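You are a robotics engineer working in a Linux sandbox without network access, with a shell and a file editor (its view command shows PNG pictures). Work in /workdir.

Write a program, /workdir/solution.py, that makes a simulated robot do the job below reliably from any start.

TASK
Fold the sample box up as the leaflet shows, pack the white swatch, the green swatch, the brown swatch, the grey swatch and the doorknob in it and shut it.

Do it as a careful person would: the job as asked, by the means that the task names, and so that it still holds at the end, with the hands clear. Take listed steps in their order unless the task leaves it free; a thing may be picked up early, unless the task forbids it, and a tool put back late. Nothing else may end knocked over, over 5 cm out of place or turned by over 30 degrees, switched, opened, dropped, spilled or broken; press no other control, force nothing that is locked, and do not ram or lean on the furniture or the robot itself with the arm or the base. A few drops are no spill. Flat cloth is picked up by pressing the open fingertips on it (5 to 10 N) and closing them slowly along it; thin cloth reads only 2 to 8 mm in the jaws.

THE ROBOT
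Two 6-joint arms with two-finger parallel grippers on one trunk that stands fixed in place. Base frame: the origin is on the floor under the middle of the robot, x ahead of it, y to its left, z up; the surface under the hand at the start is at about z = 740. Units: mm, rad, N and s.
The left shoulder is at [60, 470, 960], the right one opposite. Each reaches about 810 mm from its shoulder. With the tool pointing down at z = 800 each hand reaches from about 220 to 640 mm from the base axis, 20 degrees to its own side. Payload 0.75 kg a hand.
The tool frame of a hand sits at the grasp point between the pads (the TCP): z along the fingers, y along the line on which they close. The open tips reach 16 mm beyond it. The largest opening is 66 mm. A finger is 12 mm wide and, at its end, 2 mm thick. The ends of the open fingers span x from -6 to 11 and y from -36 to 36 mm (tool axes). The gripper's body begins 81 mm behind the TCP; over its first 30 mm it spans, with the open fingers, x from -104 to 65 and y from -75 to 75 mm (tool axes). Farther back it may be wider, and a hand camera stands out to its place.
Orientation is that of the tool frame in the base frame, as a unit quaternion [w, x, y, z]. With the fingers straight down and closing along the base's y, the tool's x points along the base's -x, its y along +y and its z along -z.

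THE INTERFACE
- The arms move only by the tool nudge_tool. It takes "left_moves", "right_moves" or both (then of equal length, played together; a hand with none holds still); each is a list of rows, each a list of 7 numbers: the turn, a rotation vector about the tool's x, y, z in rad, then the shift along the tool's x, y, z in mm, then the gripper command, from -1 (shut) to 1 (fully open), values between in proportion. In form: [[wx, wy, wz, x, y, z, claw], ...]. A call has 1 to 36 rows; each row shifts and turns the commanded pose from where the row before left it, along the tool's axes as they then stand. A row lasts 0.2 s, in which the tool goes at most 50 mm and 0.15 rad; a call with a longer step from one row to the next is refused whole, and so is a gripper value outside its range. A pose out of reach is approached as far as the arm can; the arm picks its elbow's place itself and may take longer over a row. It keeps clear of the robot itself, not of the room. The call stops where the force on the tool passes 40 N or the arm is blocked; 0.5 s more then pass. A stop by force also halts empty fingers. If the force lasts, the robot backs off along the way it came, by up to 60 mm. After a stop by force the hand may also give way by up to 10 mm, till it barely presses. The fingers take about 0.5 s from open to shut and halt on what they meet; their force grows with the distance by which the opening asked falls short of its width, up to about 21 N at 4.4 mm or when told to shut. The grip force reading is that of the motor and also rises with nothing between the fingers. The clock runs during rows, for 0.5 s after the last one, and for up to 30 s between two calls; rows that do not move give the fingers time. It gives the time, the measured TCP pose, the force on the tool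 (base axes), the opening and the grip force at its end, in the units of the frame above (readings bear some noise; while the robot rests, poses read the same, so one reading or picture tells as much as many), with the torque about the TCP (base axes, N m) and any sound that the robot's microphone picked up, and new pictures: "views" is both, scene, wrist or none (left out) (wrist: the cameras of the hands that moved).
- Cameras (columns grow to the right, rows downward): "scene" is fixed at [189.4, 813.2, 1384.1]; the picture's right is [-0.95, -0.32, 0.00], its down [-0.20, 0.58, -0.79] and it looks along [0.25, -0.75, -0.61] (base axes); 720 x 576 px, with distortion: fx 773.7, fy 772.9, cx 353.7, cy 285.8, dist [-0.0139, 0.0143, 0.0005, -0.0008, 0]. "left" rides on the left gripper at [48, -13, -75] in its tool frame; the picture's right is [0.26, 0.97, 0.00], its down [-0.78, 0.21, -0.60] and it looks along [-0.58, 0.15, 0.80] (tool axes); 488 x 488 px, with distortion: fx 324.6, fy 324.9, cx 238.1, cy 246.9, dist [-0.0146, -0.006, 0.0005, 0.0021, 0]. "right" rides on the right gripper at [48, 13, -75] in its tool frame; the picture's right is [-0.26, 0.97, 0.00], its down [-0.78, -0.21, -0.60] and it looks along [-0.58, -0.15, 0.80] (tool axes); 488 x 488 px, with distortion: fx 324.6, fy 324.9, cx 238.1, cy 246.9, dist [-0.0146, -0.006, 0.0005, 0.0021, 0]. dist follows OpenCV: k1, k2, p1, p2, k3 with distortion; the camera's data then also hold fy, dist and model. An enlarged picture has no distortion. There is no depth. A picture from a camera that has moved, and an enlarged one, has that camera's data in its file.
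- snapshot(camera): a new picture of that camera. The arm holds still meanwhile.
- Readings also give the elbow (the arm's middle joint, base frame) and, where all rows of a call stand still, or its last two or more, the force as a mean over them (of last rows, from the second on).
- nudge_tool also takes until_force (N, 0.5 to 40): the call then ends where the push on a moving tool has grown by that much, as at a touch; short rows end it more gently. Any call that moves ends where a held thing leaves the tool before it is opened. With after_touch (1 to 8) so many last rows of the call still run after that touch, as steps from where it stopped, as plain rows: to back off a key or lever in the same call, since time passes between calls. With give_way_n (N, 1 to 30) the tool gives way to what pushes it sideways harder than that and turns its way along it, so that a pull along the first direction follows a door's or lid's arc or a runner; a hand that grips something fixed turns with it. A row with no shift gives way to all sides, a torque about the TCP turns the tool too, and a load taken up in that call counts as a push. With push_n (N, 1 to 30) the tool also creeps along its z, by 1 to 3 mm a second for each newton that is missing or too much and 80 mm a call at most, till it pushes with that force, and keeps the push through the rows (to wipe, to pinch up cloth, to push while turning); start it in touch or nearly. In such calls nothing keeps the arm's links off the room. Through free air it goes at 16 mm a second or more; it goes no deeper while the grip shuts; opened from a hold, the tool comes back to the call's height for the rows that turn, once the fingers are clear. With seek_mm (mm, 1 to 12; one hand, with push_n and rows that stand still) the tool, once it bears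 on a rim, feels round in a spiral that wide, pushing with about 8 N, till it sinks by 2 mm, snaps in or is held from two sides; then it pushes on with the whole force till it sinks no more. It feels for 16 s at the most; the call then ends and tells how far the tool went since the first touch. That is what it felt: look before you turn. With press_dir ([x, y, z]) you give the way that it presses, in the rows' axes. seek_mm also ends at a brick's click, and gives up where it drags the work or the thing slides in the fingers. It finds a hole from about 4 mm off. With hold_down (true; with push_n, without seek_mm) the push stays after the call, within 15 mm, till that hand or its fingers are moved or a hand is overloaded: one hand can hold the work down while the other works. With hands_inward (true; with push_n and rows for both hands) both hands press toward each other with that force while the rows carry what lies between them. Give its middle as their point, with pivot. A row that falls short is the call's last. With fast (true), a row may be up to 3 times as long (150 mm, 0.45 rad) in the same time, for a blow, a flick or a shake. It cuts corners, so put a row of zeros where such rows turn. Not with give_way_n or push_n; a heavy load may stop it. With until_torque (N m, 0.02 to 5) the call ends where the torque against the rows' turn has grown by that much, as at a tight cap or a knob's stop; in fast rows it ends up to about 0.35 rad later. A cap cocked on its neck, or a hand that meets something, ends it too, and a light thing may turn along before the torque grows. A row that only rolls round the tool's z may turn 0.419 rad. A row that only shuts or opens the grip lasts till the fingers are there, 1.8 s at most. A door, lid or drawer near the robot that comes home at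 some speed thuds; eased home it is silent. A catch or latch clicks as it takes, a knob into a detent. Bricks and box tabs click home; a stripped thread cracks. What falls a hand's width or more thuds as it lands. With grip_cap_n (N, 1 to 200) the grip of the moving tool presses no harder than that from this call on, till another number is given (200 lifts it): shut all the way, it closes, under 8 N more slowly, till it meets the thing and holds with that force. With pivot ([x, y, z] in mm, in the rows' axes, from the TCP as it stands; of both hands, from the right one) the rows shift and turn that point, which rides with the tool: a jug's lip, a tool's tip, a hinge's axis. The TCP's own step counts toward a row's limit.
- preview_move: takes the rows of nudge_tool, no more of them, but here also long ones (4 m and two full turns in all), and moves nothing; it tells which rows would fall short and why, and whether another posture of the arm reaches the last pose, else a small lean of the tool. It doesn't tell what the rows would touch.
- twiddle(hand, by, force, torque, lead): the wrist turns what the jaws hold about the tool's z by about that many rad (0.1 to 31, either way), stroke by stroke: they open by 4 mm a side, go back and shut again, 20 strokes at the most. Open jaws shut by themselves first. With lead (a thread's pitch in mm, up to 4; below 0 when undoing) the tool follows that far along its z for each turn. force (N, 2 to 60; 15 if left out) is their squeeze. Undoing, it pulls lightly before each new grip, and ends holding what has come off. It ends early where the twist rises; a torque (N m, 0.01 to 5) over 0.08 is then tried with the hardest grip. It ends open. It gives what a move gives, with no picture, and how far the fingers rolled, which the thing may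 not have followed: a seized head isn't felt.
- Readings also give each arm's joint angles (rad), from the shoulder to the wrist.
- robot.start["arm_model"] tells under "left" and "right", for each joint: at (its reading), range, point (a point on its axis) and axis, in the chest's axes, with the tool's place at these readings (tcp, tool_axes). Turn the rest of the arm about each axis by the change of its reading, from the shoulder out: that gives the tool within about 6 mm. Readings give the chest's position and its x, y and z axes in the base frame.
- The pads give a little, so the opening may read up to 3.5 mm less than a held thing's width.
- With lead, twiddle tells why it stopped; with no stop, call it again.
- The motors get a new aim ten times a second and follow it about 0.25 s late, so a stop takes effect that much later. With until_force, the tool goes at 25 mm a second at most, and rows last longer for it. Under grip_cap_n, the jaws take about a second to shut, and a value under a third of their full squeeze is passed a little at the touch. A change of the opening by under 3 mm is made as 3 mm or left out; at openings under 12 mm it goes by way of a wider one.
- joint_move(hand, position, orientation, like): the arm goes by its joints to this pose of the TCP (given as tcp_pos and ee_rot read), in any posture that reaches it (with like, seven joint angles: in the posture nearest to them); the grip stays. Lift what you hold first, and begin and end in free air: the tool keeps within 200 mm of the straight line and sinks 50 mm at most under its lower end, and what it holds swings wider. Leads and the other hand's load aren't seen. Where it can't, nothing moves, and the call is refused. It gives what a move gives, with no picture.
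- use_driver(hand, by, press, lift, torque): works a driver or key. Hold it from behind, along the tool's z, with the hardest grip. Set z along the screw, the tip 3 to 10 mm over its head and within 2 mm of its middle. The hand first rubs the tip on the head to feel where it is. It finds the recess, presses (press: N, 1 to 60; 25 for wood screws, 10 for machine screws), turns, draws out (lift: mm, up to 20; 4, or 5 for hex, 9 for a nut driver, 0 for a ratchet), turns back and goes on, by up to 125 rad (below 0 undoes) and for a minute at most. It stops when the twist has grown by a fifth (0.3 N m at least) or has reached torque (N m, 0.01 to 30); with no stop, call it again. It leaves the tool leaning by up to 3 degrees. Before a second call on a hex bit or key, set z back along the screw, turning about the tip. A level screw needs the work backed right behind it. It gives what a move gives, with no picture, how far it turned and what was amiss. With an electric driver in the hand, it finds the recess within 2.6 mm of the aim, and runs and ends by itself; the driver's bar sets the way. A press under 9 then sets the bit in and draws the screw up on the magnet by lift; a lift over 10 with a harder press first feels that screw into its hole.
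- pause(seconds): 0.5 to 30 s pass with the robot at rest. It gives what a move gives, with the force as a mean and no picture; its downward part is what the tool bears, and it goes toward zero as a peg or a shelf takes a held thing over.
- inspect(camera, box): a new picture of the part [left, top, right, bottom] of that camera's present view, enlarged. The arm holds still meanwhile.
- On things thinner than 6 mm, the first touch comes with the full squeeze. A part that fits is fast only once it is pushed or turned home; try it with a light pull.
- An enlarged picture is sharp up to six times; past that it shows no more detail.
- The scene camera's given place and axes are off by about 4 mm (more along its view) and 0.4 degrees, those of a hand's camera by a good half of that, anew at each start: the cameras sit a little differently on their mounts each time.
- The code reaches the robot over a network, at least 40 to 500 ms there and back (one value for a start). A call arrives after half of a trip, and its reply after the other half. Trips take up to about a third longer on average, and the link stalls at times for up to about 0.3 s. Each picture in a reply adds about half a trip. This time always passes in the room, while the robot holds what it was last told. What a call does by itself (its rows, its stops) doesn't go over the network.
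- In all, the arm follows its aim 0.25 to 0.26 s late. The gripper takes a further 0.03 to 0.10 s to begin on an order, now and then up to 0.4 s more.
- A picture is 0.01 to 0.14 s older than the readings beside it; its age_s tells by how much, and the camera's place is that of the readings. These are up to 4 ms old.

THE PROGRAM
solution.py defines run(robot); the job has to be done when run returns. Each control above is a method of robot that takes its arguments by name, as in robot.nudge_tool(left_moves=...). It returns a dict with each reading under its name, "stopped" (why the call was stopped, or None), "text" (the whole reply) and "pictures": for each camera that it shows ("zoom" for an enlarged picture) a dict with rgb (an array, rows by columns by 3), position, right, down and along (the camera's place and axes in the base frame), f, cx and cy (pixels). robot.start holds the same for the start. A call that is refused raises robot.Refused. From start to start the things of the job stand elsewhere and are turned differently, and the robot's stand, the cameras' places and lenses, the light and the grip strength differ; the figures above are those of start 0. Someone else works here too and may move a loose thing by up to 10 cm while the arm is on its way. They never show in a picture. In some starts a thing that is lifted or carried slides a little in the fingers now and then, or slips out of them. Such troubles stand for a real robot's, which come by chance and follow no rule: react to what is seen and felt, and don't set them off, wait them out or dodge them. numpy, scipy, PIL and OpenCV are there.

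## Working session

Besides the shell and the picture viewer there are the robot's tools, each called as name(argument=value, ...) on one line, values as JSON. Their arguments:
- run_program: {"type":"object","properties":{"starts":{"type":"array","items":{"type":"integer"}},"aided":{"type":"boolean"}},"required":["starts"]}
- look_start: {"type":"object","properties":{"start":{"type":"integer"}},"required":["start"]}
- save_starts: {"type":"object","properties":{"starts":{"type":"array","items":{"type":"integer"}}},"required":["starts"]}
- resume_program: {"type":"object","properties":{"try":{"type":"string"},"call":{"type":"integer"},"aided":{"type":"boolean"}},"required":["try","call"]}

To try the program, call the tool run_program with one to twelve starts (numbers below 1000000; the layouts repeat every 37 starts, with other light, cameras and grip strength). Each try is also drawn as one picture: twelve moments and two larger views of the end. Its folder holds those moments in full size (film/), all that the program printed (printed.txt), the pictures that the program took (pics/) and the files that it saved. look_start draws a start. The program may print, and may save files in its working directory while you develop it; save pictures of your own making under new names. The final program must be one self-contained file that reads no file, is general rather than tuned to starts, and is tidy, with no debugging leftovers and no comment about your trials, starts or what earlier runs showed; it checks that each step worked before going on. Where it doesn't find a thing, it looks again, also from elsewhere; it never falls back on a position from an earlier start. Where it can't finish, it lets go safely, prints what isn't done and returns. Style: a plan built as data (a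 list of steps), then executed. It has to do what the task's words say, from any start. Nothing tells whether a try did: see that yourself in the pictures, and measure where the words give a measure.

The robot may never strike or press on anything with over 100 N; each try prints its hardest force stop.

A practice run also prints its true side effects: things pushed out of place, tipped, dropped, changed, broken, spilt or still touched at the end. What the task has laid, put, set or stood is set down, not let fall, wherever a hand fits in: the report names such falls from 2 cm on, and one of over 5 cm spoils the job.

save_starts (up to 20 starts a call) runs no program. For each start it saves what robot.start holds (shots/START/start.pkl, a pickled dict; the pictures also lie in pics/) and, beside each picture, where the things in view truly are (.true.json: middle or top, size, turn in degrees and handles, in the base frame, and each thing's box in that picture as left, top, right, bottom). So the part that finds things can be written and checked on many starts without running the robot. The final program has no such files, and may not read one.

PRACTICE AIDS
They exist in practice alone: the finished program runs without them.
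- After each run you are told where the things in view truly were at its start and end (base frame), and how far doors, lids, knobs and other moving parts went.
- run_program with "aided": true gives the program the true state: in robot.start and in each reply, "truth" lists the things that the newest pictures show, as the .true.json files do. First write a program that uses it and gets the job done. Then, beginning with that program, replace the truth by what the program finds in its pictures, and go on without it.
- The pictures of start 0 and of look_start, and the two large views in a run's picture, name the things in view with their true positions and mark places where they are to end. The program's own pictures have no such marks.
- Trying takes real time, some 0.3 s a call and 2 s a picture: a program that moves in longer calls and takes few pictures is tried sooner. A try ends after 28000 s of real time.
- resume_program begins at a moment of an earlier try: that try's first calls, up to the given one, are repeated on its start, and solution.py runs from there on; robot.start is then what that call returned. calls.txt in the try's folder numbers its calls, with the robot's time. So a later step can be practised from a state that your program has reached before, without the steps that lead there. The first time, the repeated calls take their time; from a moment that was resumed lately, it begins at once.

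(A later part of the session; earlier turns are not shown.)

```bash
cd /workdir && cat src/h_pack.py
```

```text
# ---------------------------------------------------------------------------- carrying the things

SEARCH_SPOTS = [(x, side * y) for x, y in ((300, 400), (390, 370), (480, 400), (560, 320), (250, 300), (450, 240),
                                            (330, 530), (500, 520), (650, 330), (330, 180), (580, 180))
                for side in (1, -1)]
TABLE_SPOTS = grid((220, -680), (640, 680), 10)
BLANK_AREA = np.array([(side * u, v, 0) for u, v in ((175, 160), (115, 215), (160, -315), (100, -372))
                       for side in (-1, 1)])
SLOTS = dict(zip(THINGS, [(46, 30, 0), (-46, 30, 0), (-52, -41, 90), (52, -41, 90), (0, -45, 0)]))
EASY_GRASP = 15
GRIP_WIDTHS = {name: (25, 36) if name == KNOB else (44, 54) for name in THINGS}


def bulk(name, spot, fingers=False):
    """Balls that fill a thing, and if asked for also the room that fingers need beside it."""
    if name == KNOB:
        balls = [(0, 0, 9, KNOB_RADIUS + 18 * fingers)]
    else:
        balls = [(x, y, 9, 9) for x in (-30, -10, 10, 30) for y in (-17, 0, 17)]
        balls += [(0, y, 9, 14) for y in (-36, 36) if fingers]
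    balls = np.array(balls, float)
    return np.c_[place(on_table(spot), balls[:, :3]), balls[:, 3]]


def grasp_at(spot, in_box, lean, turn=0):
    """The tool's frame round a thing: leaning along it, and for want of reach turned a little."""
    axes = rot_z(turn * DEG) @ rot_y(lean * DEG) @ np.diag([-1, 1, -1])
    return on_table(spot) @ tips(axes, [0, 0, 3.5 + CARD * in_box + 5 * abs(np.sin(lean * DEG))])


class Job(Rig):
    """The rig, with what is known of the things and of where the table is bare."""

    def __init__(self, robot):
        super().__init__(robot)
        self.things, self.lost_at = {}, []
        self.bare = np.zeros(len(TABLE_SPOTS), bool)

    def others(self, name, fingers=False):
        balls = [bulk(thing.name, thing.spot, fingers) for thing in self.things.values() if thing.name != name]
        return np.vstack([np.zeros((0, 4)), *balls])

    def notice(self, shot):
        """Takes in what a picture shows of the table and of the things that are not yet located."""
        sighting = Sighting(self.belief, shot)
        self.bare |= sighting.under(sighting.cardness, TABLE_SPOTS, np.zeros((1, 3)))[:, 0] < -0.4
        found = sighting.things()
        if self.box.folds['front'] > 80:
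            found.update(Sighting(self.belief, shot, True).things(self.box.spot[:2] - 90, self.box.spot[:2] + 90))
        for name, thing in found.items():
            known = self.things.get(name)
            alone = gap(bulk(name, thing.spot), self.others(name)) > -8
            if alone and (not known or thing.score > known.score and not known.in_box):
                self.things[name] = thing

    def view_table(self, x, y, distance):
        hand = 'left' if y > self.box.spot[1] else 'right'
        with suppress(Trouble):
            self.notice(self.view(hand, np.array([x, y, TABLE]), distance, 0))

    def locate(self, *names):
        """Looks for things: where they were lost, where the scene camera shows them, then all over."""
        def missing():
            return [name for name in names if name not in self.things]

        while missing() and self.lost_at:
            self.view_table(*self.lost_at.pop(), 340)
        if missing():
            for hand in HANDS:
                self.park(hand)
            for name, hint in Sighting(self.belief, self.shot('scene')).things().items():
                if name in missing():
                    self.view_table(*hint.spot[:2], 300)
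        over_box = [self.box.spot[:2] + [0, side] for side in (40, -40) if self.box.folds['front'] > 80]
        for x, y in over_box + SEARCH_SPOTS:
            if missing():
                self.view_table(x, y, 360)
        if missing():
            raise Trouble(f'the {missing()[0]} is nowhere to be seen')

    def confirm(self, hand, name, spot, in_box):
        """Looks from where the hand is whether a thing lies at a spot."""
        thing = Sighting(self.belief, self.shot(hand), in_box).confirm(name, spot)
        if not thing:
            self.things.pop(name, None)
            self.lost_at = [spot[:2]]
            raise Trouble(f'the {name} is not where it was')
        self.things[name] = thing


def easel_beyond(spot):
    """The easel's foot cannot be nearer than the far side of a thing."""
    return max(EASEL_FOOT, spot[0] + 45)


def grasps(job, name):
    """The ways to pick a thing up, easiest first, as (cost, hand, (turn of the thing's frame, lean, turn))."""
    spot, around, found = job.things[name].spot, np.vstack([standing_card(job.box), job.others(name)]), []
    spins, turns = (range(0, 360, 20), (0,)) if name == KNOB else ((0, 180), (0, 15, -15))

    def path(spin, lean, turn):
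        tool = grasp_at(spot + [0, 0, spin * DEG], False, lean, turn)
        return [backed(tool, 55), tool, raised(tool, 35)]

    for hand, lean in itertools.product(HANDS, (0, 10, -10, 20, -20, 30, -30, 38, -38, 45, -45)):
        options = {(spin, lean, turn): 0.15 * abs(lean) + 0.5 * abs(turn) for turn in turns for spin in spins}
        with suppress(NoWay):
            found.append(job.choose([hand], options, path, OPEN, card=around, easel=easel_beyond(spot))[:3])
    return sorted(found)


def choose_carry(job, name, goals, into_box):
    """The hand, the grasp and the goal that are easiest."""
    around, plans = np.vstack([standing_card(job.box), job.others(name)]), []
    for cost, hand, grasp in grasps(job, name):
        def path(*goal):
            tool = grasp_at(goal, into_box, grasp[1])
            return [raised(tool, 68 if into_box else 35), tool]

        if not plans or cost < min(plans)[0]:
            with suppress(NoWay):
                put = job.choose([hand], goals, path, GRIP_WIDTHS[name][1], card=around)
                plans.append((cost + put.cost, hand, grasp, put.option))
    if not plans:
        raise Trouble(f'there is no way to carry the {name}')
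    return min(plans)[1:]


def free_shifts(job, name, hand):
    """The shifts over the bare table that are open to a swatch, with how awkwardly it lies after each."""
    spot, card, shifts = job.things[name].spot, job.box.points(), {}
    around = np.vstack([np.c_[card, np.full(len(card), 8)], job.others(name)])
    wanted = min(gap(bulk(name, spot), around), 5)
    for shift in grid((-120, -120), (120, 120), 30):
        end = spot + shift
        passed = np.vstack([bulk(name, spot + shift * part) for part in (0.25, 0.5, 0.75, 1)])
        inward = end[0] >= min(spot[0], 320) and abs(end[1]) <= max(abs(spot[1]), 450)
        if shift.any() and inward and gap(passed, around) >= wanted:
            cramped = max(10 - gap(bulk(name, end, True), around), 0)
            shifts[tuple(shift)] = 0.1 * abs(norm(end[:2] - SHOULDER[hand][:2]) - 430) + 0.03 * norm(shift) + cramped
    return shifts


def get_at(job, name):
    """If no grasp comes easily, slides a swatch to a better place, with both fingertips pressed on its top."""
    if name == KNOB or any(cost < EASY_GRASP for cost, _, _ in grasps(job, name)):
        return
    spot = job.things[name].spot
    hand = 'left' if spot[1] > job.box.spot[1] else 'right'
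    heading = np.arctan2(*(spot - SHOULDER[hand])[1::-1])

    def path(shift, tilt, swing):
        axes = rot_z(heading + swing * DEG) @ rot_y(np.pi - tilt * DEG)
        tool = tips(axes, [*job.things[name].spot[:2], TABLE + SWATCH_SIZE[2] + 5 * abs(axes[2, 0])])
        return [backed(tool, 80), tool, moved(tool, shift), raised(moved(tool, shift), 50)]

    options = {(shift, tilt, swing): cost + 0.1 * abs(tilt) + 0.05 * abs(swing)
               for shift, cost in free_shifts(job, name, hand).items()
               for tilt in range(-30, 46, 15) for swing in (0, 40, -40)}
    around = np.vstack([standing_card(job.box), job.others(name)])
    try:
        option = job.choose([hand], options, path, 22, card=around, easel=easel_beyond(spot)).option
    except NoWay:
        return
    job.travel(hand, path(*option)[0], OPEN)
    job.confirm(hand, name, spot, False)
    hover, on_top, _, _ = path(*option)
    job.lost_at = [(job.things.pop(name).spot + option[0])[:2]]
    job.move(hand, Way(hover, 22, rows=3), free=True)
    job.land(hand, on_top, 10)
    end = moved(job.arms[hand].goal(), option[0])
    job.move(hand, Way(end, force=DOWN * 10 + unit(np.array(option[0])) * 6), step=6)
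    job.leave(hand, 50)
    job.locate(name)


def carry(job, name, hand, grasp, goal, into_box):
    """Picks a thing up, carries it low and sets it down at a spot."""
    spin, lean, turn = grasp
    least, most = GRIP_WIDTHS[name]

    def around():
        return grasp_at(job.things[name].spot + [0, 0, spin * DEG], False, lean, turn)

    def still_held():
        if not least < job.width(hand) < most:
            raise Trouble(f'the {name} is not in the hand')

    job.travel(hand, backed(around(), 125 if job.arms[hand].reaches(backed(around(), 125)) else 55), OPEN)
    job.confirm(hand, name, job.things[name].spot, False)
    job.move(hand, backed(around(), 55), step=20, free=True)
    job.confirm(hand, name, job.things[name].spot, False)
    tool = around()
    job.lost_at = [job.things.pop(name).spot[:2]]
    job.move(hand, backed(tool, 28), tool, step=12, free=True)
    if job.arms[hand].tool()[2, 3] > tool[2, 3] + 8:
        raise Trouble(f'the fingers have come down on the {name}')
    job.move(hand, Way(width=0, rows=3), hold=3)
    still_held()
    job.carrier, job.carried_from = hand, tool
    along, _, _ = twist(tool, job.arms[hand].tool())[3:]
    rise = job.arms[hand].tool()[2, 3] - tool[2, 3]
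    down = raised(grasp_at(goal, into_box, lean) @ pose(at=[along, 0, 0]), rise + along * np.sin(lean * DEG))
    try:
        job.move(hand, raised(tool, 35), step=12)
        still_held()
        job.travel(hand, raised(down, 68 if into_box else 35))
        still_held()
        job.move(hand, raised(down, 10), step=12, free=True)
        job.move(hand, raised(down, -2), step=4)
        still_held()
    finally:
        job.lost_at.append(job.arms[hand].tool()[:2, 3])
    job.carrier, width = None, job.width(hand) + 9
    job.move(hand, Way(width=width, rows=3))
    job.move(hand, Way(raised(down, 25), step=10), raised(down, 70))
    above = backed(raised(down, 30), 95)
    job.travel(hand, above if job.arms[hand].reaches(above) else raised(down, 70), OPEN)
    job.confirm(hand, name, np.array(goal), into_box)
    job.lost_at = []


def work_area(job):
    """The outline of the part of the table that the blank and the hands sweep while it is folded."""
    points = [place(job.box.frame, BLANK_AREA)]
    for station, low_hands in STATIONS.items():
        points.append(place(on_table(np.multiply(station, [1, 1, DEG])), [*BLANK_AREA, *low_hands]))
    return cv2.convexHull(np.vstack(points)[:, :2].astype('f4'))[:, 0]


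def apart_from(area, name, spot):
    return -max(inside(area, ball[:2]) + ball[3] for ball in bulk(name, spot))


def parking_spots(job, name):
    """Spots on the bare table beside the work area, with what each costs."""
    area, others, side = work_area(job), job.others(name, True), np.sign(job.things[name].spot[1])
    bare, spots = job.bare | (cdist(TABLE_SPOTS, others[:, :3] * [1, 1, 0]).min(1, initial=99) < 15), {}
    unsure = TABLE_SPOTS[~bare & (TABLE_SPOTS[:, 1] * side > 300)]
    for x, y, _ in grid((270, 340), (570, 620), 15):
        for yaw in (0,) if name == KNOB else np.arange(0, 180, 45) * DEG:
            spot = (x, side * y, yaw)
            if inside(area, spot[:2]) < -20 and apart_from(area, name, spot) > 14:
                free = gap(bulk(name, spot, True), others)
                if free > 0 and gap(bulk(name, spot), np.c_[unsure + [0, 0, TABLE + 9], 0 * unsure[:, 0]]) > 8:
                    for spin in np.arange(0, 360, 45 if name == KNOB else 180) * DEG:
                        spots[x, side * y, yaw + spin] = 0.02 * abs(x - 400) + 0.03 * y + 0.2 * max(25 - free, 0)
    return dict(sorted(spots.items(), key=lambda entry: entry[1])[:300])


def set_aside(job, name):
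    """Carries a thing to a free spot beside the work area."""
    side = np.sign(job.things[name].spot[1])
    for x in (330, 430, 530, None):
        spots = parking_spots(job, name)
        if len(spots) > 100 or x is None:
            break
        job.view_table(x, side * 470, 380)
    carry(job, name, *choose_carry(job, name, spots, False), False)


def make_way(job, name):
    job.locate(*THINGS)
    if apart_from(work_area(job), name, job.things[name].spot) < 6:
        get_at(job, name)
        set_aside(job, name)


def places_in_box(job, name):
    """The thing's own slot on the box's floor or, if that is taken, the free spots with what each costs."""
    box, others = job.box, job.others(name)

    def spot_of(u, v, yaw):
        return np.r_[place(box.frame, [u, v, 0])[:2], box.spot[2] + yaw * DEG]

    def free(spot):
        balls = bulk(name, spot)
        reach = np.abs(place(inverse(box.frame), balls[:, :3])[:, :2] + [0, 2]) + balls[:, 3:]
        return (reach < [100, 81]).all() and gap(balls, others) > 2

    def cost(spot):
        blocked = [gap(bulk(name, spot), bulk(later, spot_of(*SLOTS[later]))) < 4
                   for later in THINGS[THINGS.index(name) + 1:]]
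        return 0.1 * norm(spot[:2] - own[:2]) + 40 * sum(blocked)

    own = spot_of(*SLOTS[name])
    spare = (spot_of(u, v, yaw) for u, v, _ in grid((-78, -60), (78, 60), 6) for yaw in (0, 90))
    spots = [own] if free(own) else sorted(filter(free, spare), key=cost)[:40]
    spins = np.arange(0, 360, 30 if name == KNOB else 180) * DEG
    return {(*spot[:2], spot[2] + spin): cost(spot) for spot in spots for spin in spins}


def pack(job, name):
    """Lays a thing on the box's floor, by way of a nearer spot if one grasp cannot do it."""
    job.guesses = []
    job.locate(name)
    if job.things[name].in_box:
        return
    get_at(job, name)
    try:
        plan = choose_carry(job, name, places_in_box(job, name), True)
    except Trouble:
        set_aside(job, name)
        plan = choose_carry(job, name, places_in_box(job, name), True)
    carry(job, name, *plan, True)
    job.check(plan[0])
```

```bash
cd /workdir && cat src/g_lid.py && cat src/z_plan.py
```

```text
# ---------------------------------------------------------------------------- the lid

SHUT = {'back': 89.5, 'lid': 89.5, 'tuck': 88, 'near wing': 92, 'far wing': 92}


def on_outside(name, folds, distance, off=CARD / 2):
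    """The point v + iz of a flap's outer face, this far from its crease, in the box's frame."""
    box = Box(np.zeros(3), folds)
    return complex(*place(inverse(box.frame) @ box.flap(name), [0, distance, -off])[1:])


def spanning(job, rear_tip, front_tip, facing, force=0j, slack=0):
    """A waypoint with the two tips at these points v + iz."""
    across, middle, frame = front_tip - rear_tip, (front_tip + rear_tip) / 2, job.box.frame
    axes = aim([0, across.imag, -across.real], [facing, 0, 0])
    return Way(frame @ tips(axes, [0, middle.real, middle.imag]), abs(across) + slack,
               frame[:3, :3] @ [0, force.real, force.imag])


def hold_front(job, hand):
    """Keeps the box down by the top of its front wall, where the lid has room to come over."""
    def path(facing):
        tool = in_profile(job, 88 + 57.5j, -45, facing)
        return [raised(tool, 50), tool]

    option = job.choose([hand], FACING_OPTIONS, path, 0).option
    job.approach(hand, lambda: path(*option)[0], 0)
    job.land(hand, path(*option)[1], 18)
    job.engaged.add(hand)


def raise_back(job, hand):
    """Swings the back wall and the lid up by a wing, so that they stay off the table."""
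    name = 'near wing'

    def path(facing, slant):
        frames = []
        for angle in np.linspace(job.box.folds['back'], 92, 9):
            box = job.box.folded({'back': angle, name: min(job.box.folds[name], 97)})
            wing, lean = box.flap(name), (slant + 0.12 * angle) * DEG
            z = -wing[:3, 1] * np.cos(lean) + wing[:3, 0] * np.sin(lean)
            frames.append(tips(aim(z, np.cross(wing[:3, 2], z) * facing), place(wing, [-235, 24, 0])))
        return [backed(frames[0], 50), *frames]

    options = {(facing, slant): 0.1 * (45 - slant) for facing in FACINGS for slant in (35, 40, 45)}
    hold_front(job, OTHER[hand])
    option = job.choose([hand], options, path, 20).option
    job.approach(hand, lambda: path(*option)[0], 26)
    _, *frames = path(*option)
    pinch(job, hand, frames[0])
    job.foresee({'back': 33, 'lid': 0}, 5)
    job.move(hand, *frames[1:], step=14)
    job.wait(5)
    job.move(hand, *frames[-2:-6:-1], Way(width=26, rows=3), Way(backed(frames[-5], 70), step=25), step=14)
    job.leave(OTHER[hand], 70)
    job.check(hand)
    if not back_raised(job, hand):
        raise Trouble('the back wall has not stayed up')


def back_raised(job, _):
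    return job.box.folds['back'] > 20


def push_path(job, facing):
    """Shut fingertips stand the back wall up and bring the lid most of the way over."""
    start = job.box.folds['back'], job.box.folds['lid']
    keys = [(*start, 140, 75, 25), (*start, 140, 75, 3), (55, 0, 140, 75, 3), (72, 0, 110, 75, 3),
            (90, 0, 100, 70, 3), (90, 15, 100, 65, 3), (90, 30, 100, 60, 3), (90, 46, 100, 52, 3),
            (90, 64, 100, 48, 3)]
    keys = keys[:2] + [(max(back, start[0]), max(lid, start[1]), *rest) for back, lid, *rest in keys[2:]]
    frames = [in_profile(job, on_outside('lid', {'back': back, 'lid': lid}, distance, off), pointing, facing)
              for back, lid, distance, pointing, off in keys]
    behind = moved(frames[0], job.box.frame[:3, 1] * -80)
    return [raised(behind, 120), behind, *frames]


def tuck_path(job, facing):
    """The jaws span the lid's edge, bend the tuck flap under and lead it in behind the front wall."""
    def astride_edge(lid, tuck, reach, force=0j, slack=0):
        folds = {'back': 90, 'lid': lid, 'tuck': tuck}
        return spanning(job, on_outside('lid', folds, 145), on_outside('tuck', folds, reach), facing, force, slack)

    def on_lid(lid, slope):
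        rear_tip = on_outside('lid', {'back': 90, 'lid': lid}, 152)
        return spanning(job, rear_tip, rear_tip + 34 * turned(-slope), facing, -4j)

    tuck = job.box.folds['tuck']
    above = astride_edge(np.clip(job.box.folds['lid'], 55, 66), max(tuck, 74), 30, slack=17)
    return [replace(above, tool=backed(above.tool, 50)), astride_edge(66, tuck, 30),
            astride_edge(67, 88, 30, -3 - 1j), astride_edge(69, 106, 30, -6 - 1j),
            astride_edge(75, 106, 27, -5 - 3j), astride_edge(81, 101, 20, -5 - 4j), on_lid(84, 15), on_lid(90, 2)]


def shut_lid(job, pusher):
    """Brings the lid over with its wings inside the walls, and tucks its flap in."""
    hand, before = OTHER[pusher], dict(job.box.folds)
    hold_front(job, hand)
    job.engaged.discard(hand)
    facing = job.choose([pusher], FACING_OPTIONS, lambda facing: push_path(job, facing), 0).option[0]
    job.engaged.add(hand)
    job.approach(pusher, lambda: push_path(job, facing)[0], 0)
    _, *frames = push_path(job, facing)
    job.move(pusher, *frames[:2], free=True)
    job.engaged.add(pusher)
    ajar = [{'back': 49, 'lid': 22, 'tuck': before['tuck']}]
    job.foresee({'back': 90, 'lid': 61, 'near wing': 92, 'far wing': 94}, 2.5, ajar)
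    job.move(pusher, *frames[2:], step=12)
    job.leave(hand, 8)
    job.move(hand, backed(job.arms[hand].goal(), 70))
    job.belief.loosen(5, 1)
    option = job.choose([hand], FACING_OPTIONS, lambda facing: tuck_path(job, facing), 40).option
    job.move(hand, raised(job.arms[hand].goal(), 70))
    job.approach(hand, lambda: tuck_path(job, *option)[0].tool, tuck_path(job, *option)[0].width)
    _, first, *ways = tuck_path(job, *option)
    job.move(hand, first, step=8)
    job.engaged.add(hand)
    stop, rearward = in_profile(job, -95 + 42j, 53, facing), -job.box.frame[:3, 1]
    job.move(pusher, backed(job.arms[pusher].goal(), 50), raised(moved(stop, 60 * rearward), 60),
             moved(stop, 25 * rearward), Way(stop, step=6), step=20)
    job.move(hand, *ways, step=6)
    job.press(hand, 10)
    job.foresee(SHUT, 2, [*ajar, {'lid': 74}])
    job.move(pusher, backed(stop, 70))
    job.wait(6)
    job.leave(hand, 80)
    job.engaged.clear()
    job.wait(5)
    job.find_box()
    if not lid_shut(job, pusher):
        raise Trouble('the lid is not shut')


def lid_shut(job, _):
    return min(job.box.folds['back'], job.box.folds['lid']) > 84


# ---------------------------------------------------------------------------- getting ready

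GAUGING_VIEWS = [((0, 60), 330, 0, 10), ((-100, 90), 230, -90, 0), ((100, 90), 250, 90, 25),
                 ((-30, 130), 200, 0, 25)]


def gauge(job):
    """Finds the blank, and from pictures of it how far the arms and the cameras are off."""
    belief, shots = job.belief, []

    def take_in(shot):
        if all(shot.name != earlier.name for earlier in shots):
            belief.balance(shot)
        lost = belief.spread(belief.SPOT.start) > 20
        belief.see(shot, search=(160, 50) if lost else (50, 12))
        shots.append(shot)

    belief.forget()
    take_in(job.shot('scene'))
    for hand in HANDS:
        for (u, v), distance, roll, tilt in GAUGING_VIEWS:
            u, v, roll = (u, v, roll) if hand == 'left' else (u, -110 - v, -roll)
            take_in(job.view(hand, place(job.box.frame, [u, v, 0]), distance, roll, tilt))
        job.park(hand)
    belief.forget()
    for hand in HANDS:
        belief.see_fingertips(hand, [shot for shot in shots if shot.name == hand])
    fitting = [shot.name for shot in shots if belief.see(shot)]
    if any(fitting.count(hand) < len(GAUGING_VIEWS) - 1 for hand in HANDS):
        raise Trouble('the pictures of the blank do not agree')
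    belief.gauged = True


# ---------------------------------------------------------------------------- the plan

# Stations (x, y, yaw in degrees) to which the box is slid, so that each fold is within easy reach,
# and the points beyond the blank, in the box's frame, where a hand comes close to the table there.
AT_NEAR_SIDE, AT_FAR_SIDE, AT_BACK, AT_FRONT = (420, 80, 0), (399, 125, 15), (400, -13, 0), (390, 55, 0)
AT_NEAR_WING, AT_FAR_WING = (437, 40, 0), (405, 40, 0)
STATIONS = {AT_NEAR_SIDE: [], AT_FAR_SIDE: [], AT_BACK: [(-100, -420, 0)], AT_FRONT: [(-90, 290, 0), (90, 290, 0)],
            AT_NEAR_WING: [], AT_FAR_WING: []}
ON_LID, ON_FRONT = [(0, -200), (0, -240), (-40, -200)], [(0, 170), (0, 115), (-40, 170)]
ATTEMPTS = 5

Step = namedtuple('Step', 'title action arguments station done needs', defaults=((), None, None, None))


def side_step(name, station, angle):
    return Step(f'raise the {name} wall', crease_flap, (name, angle), station, creased)


RAISE_BACK = Step('raise the back wall and the lid', raise_back, ('right',), AT_BACK, back_raised)
PLAN = [
    Step('find the blank and gauge the arms', gauge),
    *[Step(f'see that the {name} is out of the way', make_way, (name,)) for name in THINGS],
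    Step('raise the first side wall', first_side),
    side_step('near side', AT_NEAR_SIDE, 74),
    side_step('far side', AT_FAR_SIDE, 74),
    Step('turn in the far front ear', turn_ear, ('far front ear', 'left', 132, ON_LID), AT_FAR_SIDE,
         needs=side_step('far side', AT_FAR_SIDE, 64)),
    Step('turn in the near front ear', turn_ear, ('near front ear', 'left', 132, ON_LID), AT_FAR_SIDE,
         needs=side_step('near side', AT_NEAR_SIDE, 64)),
    Step('turn in the far back ear', turn_ear, ('far back ear', 'right', 155, ON_FRONT), AT_BACK),
    Step('turn in the near back ear', turn_ear, ('near back ear', 'right', 155, ON_FRONT), AT_BACK),
    Step('prise up the inner wall', prise_top, ('left',), AT_BACK),
    Step('crease the top of the front wall', crease_flap, ('top', 54), AT_FRONT, creased),
    Step('raise the front wall and lock it over the ears', lock_front, ('left',), AT_FRONT),
    Step('fold in the far wing', crease_flap, ('far wing', 92), AT_FAR_WING, creased),
    Step('fold in the near wing', crease_flap, ('near wing', 92), AT_NEAR_WING, creased),
    Step('fold in the tuck flap', crease_flap, ('tuck', 59), AT_NEAR_WING, creased),
    RAISE_BACK,
    *[Step(f'pack the {name}', pack, (name,), AT_BACK) for name in THINGS],
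    Step('shut the lid', shut_lid, ('right',), AT_BACK, lid_shut, RAISE_BACK),
]


def carry_out(job, step):
    """Does a step, and tells whether it worked; after trouble it lets go, looks again and repeats it."""
    overreached = 0
    for attempt in range(ATTEMPTS):
        try:
            if attempt and job.belief.gauged:
                job.find_box()
            if step.done and step.done(job, *step.arguments):
                return True
            if attempt and step.needs and not carry_out(job, step.needs):
                return False
            job.overreached = overreached
            if step.station:
                bring_box(job, step.station)
            step.action(job, *step.arguments)
            return True
        except (Trouble, ValueError, job.robot.Refused) as trouble:
            print(f'Trying to {step.title}: {trouble}.')
            overreached += isinstance(trouble, OutOfReach)
            with suppress(Trouble, job.robot.Refused):
                job.let_go()
    return False


def run(robot):
    job = Job(robot)
    left_over = list(itertools.dropwhile(lambda step: carry_out(job, step), PLAN))
    for hand in HANDS:
        with suppress(Trouble, robot.Refused):
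            job.park(hand)
    if left_over:
        print('Not done:', '; '.join(step.title for step in left_over))
    else:
        print('The box is folded, packed and shut.')
```

```bash
cd /workdir && head -5 runs/088_start217/calls.txt && sed -n '735,975p' runs/088_start217/calls.txt | cut -c1-110 | awk 'NR%1==0' | grep -v "^$" | cut -c1-70 | paste - - - | column -t | cut -c1-200
```

```text
1 0.1 s snapshot
2 3.6 s nudge_tool
3 3.7 s snapshot
4 8.0 s nudge_tool
5 8.2 s snapshotbash: column: command not found
```

```bash
cd /workdir && awk '$1>=760' runs/088_start217/calls.txt | awk '{printf "%s:%s:%s ", $1, $2, substr($4,1,3)}' | fold -w 200; echo; ls runs/088_start217/pics | grep png | sort -n | awk -F_ '$1>=740' | tr '\n' ' '; cat mont.py
```

```text
760:1607.1:nud 761:1608.6:nud 762:1610.0:nud 763:1616.2:nud 764:1616.4:sna 765:1617.9:nud 766:1620.1:nud 767:1624.8:nud 768:1628.8:nud 769:1629.7:nud 770:1632.4:nud 771:1633.9:nud 772:1635.7:nud 773:1
637.2:nud 774:1638.8:nud 775:1640.7:nud 776:1642.2:nud 777:1645.9:nud 778:1651.8:nud 779:1652.0:sna 780:1655.7:nud 781:1656.0:sna 782:1658.8:nud 783:1658.9:sna 784:1661.8:nud 785:1665.1:nud 786:1665.2
:sna 787:1671.5:nud 788:1677.0:nud 789:1677.1:sna 790:1680.5:nud 791:1680.7:sna 792:1686.3:nud 793:1686.5:sna 794:1691.2:nud 795:1691.3:sna 796:1695.2:nud 797:1698.1:nud 798:1698.2:sna 799:1704.2:nud 
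800:1704.4:sna 801:1710.4:nud 802:1713.8:nud 803:1714.0:sna 804:1720.0:nud 805:1722.5:nud 806:1722.7:sna 807:1724.8:nud 808:1725.0:sna 809:1727.8:nud 810:1729.5:nud 811:1729.7:sna 812:1733.4:nud 813:1
733.6:sna 814:1737.7:nud 815:1737.9:sna 816:1745.2:nud 817:1745.4:sna 818:1747.3:nud 819:1749.3:nud 820:1751.0:nud 821:1753.1:nud 822:1753.2:sna 823:1760.6:nud 824:1764.7:nud 825:1764.8:sna 826:1766.3
:nud 827:1768.0:nud 828:1769.5:nud 829:1771.0:nud 830:1776.7:nud 831:1776.8:sna 832:1779.3:nud 833:1784.3:nud 834:1785.1:nud 835:1786.6:nud 836:1788.3:nud 837:1789.9:nud 838:1795.7:nud 839:1800.8:nud 
840:1800.9:sna 841:1804.7:nud 842:1804.9:sna 843:1807.7:nud 844:1807.9:sna 845:1810.8:nud 846:1814.0:nud 847:1814.2:sna 848:1820.3:nud 849:1827.4:nud 850:1828.3:nud 851:1828.5:sna 852:1830.3:nud 853:1
832.4:nud 854:1834.9:nud 855:1837.2:nud 856:1837.3:sna 857:1843.3:nud 858:1848.8:nud 859:1848.9:sna 860:1850.4:nud 861:1852.1:nud 862:1853.6:nud 863:1855.1:nud 864:1860.8:nud 865:1861.0:sna 866:1862.5
:nud 867:1864.8:nud 868:1869.7:nud 869:1870.5:nud 870:1872.1:nud 871:1873.9:nud 872:1875.2:nud 873:1881.0:nud 874:1885.9:nud 875:1886.0:sna 876:1889.8:nud 877:1890.0:sna 878:1894.4:nud 879:1894.6:sna 
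880:1899.0:nud 881:1902.3:nud 882:1902.5:sna 883:1908.5:nud 884:1915.7:nud 885:1916.6:nud 886:1916.8:sna 887:1918.6:nud 888:1920.6:nud 889:1923.0:nud 890:1925.3:nud 891:1925.5:sna 892:1931.5:nud 893:1
937.0:nud 894:1937.2:sna 895:1938.8:nud 896:1940.5:nud 897:1942.0:nud 898:1943.5:nud 899:1949.2:nud 900:1949.4:sna 901:1950.9:nud 902:1953.2:nud 903:1958.0:nud 904:1959.0:nud 905:1960.4:nud 906:1962.3
:nud 907:1963.6:nud 908:1969.4:nud 909:1974.6:nud 
741_right.png 743_right.png 756_scene.png 758_left.png 761_right.png 764_left.png 769_left.png 771_left.png 774_right.png 776_right.png 778_right.png 780_right.png 790_right.png 791_right.png 793_right.png 795_right.png 806_right.png 807_right.png 809_left.png 816_right.png 824_left.png 840_scene.png 842_left.png 844_right.png 847_left.png 850_right.png 852_left.png 854_right.png 856_left.png 859_right.png 861_left.png 864_right.png 867_left.png 869_right.png 872_scene.png 874_left.png 876_right.png 878_left.png 883_left.png 886_left.png 892_right.png 901_scene.png 903_left.png 905_right.png 908_left.png 912_right.png 917_right.png 920_left.png 926_right.png 936_scene.png 938_left.png 940_right.png 943_left.png 947_right.png 952_right.png 955_left.png 961_right.png import cv2,numpy as np,glob,sys
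# usage: mont.py run cols width names...
run=sys.argv[1]
if run=='last': run=sorted(glob.glob('runs/*'))[-1]
elif not run.startswith('runs'): run=sorted(glob.glob(f'runs/{run}*'))[-1]
cols=int(sys.argv[2]); W=int(sys.argv[3]); fs=[]
for n in sys.argv[4:]: fs+=sorted(glob.glob(f'{run}/pics/{n}.png') or glob.glob(f'{run}/film/{n}.png') or glob.glob(f'{run}/{n}.png'))
ims=[]
for f in fs:
    m=cv2.imread(f); k=W/m.shape[1]; m=cv2.resize(m,None,fx=k,fy=k,interpolation=cv2.INTER_AREA if k<1 else cv2.INTER_CUBIC)
    m=(255*(m/255.)**.8).astype('u1'); cv2.putText(m,f.split('/')[-1][:-4],(3,14),0,.5,(0,255,255),1); ims.append(m)
H=max(m.shape[0] for m in ims); ims=[np.pad(m,((0,H-m.shape[0]),(0,W-m.shape[1]),(0,0))) for m in ims]
while len(ims)%cols: ims.append(ims[0]*0)
cv2.imwrite('/tmp/a.png',np.vstack([np.hstack(ims[i:i+cols]) for i in range(0,len(ims),cols)]))
```

```bash
cd /workdir && python3 mont.py runs/088_start217 4 380 776_right 778_right 780_right 790_right 791_right 793_right 795_right 806_right 807_right 809_left 816_right 824_left 840_scene 842_left 844_right 847_left
```

```text
(no output)
```

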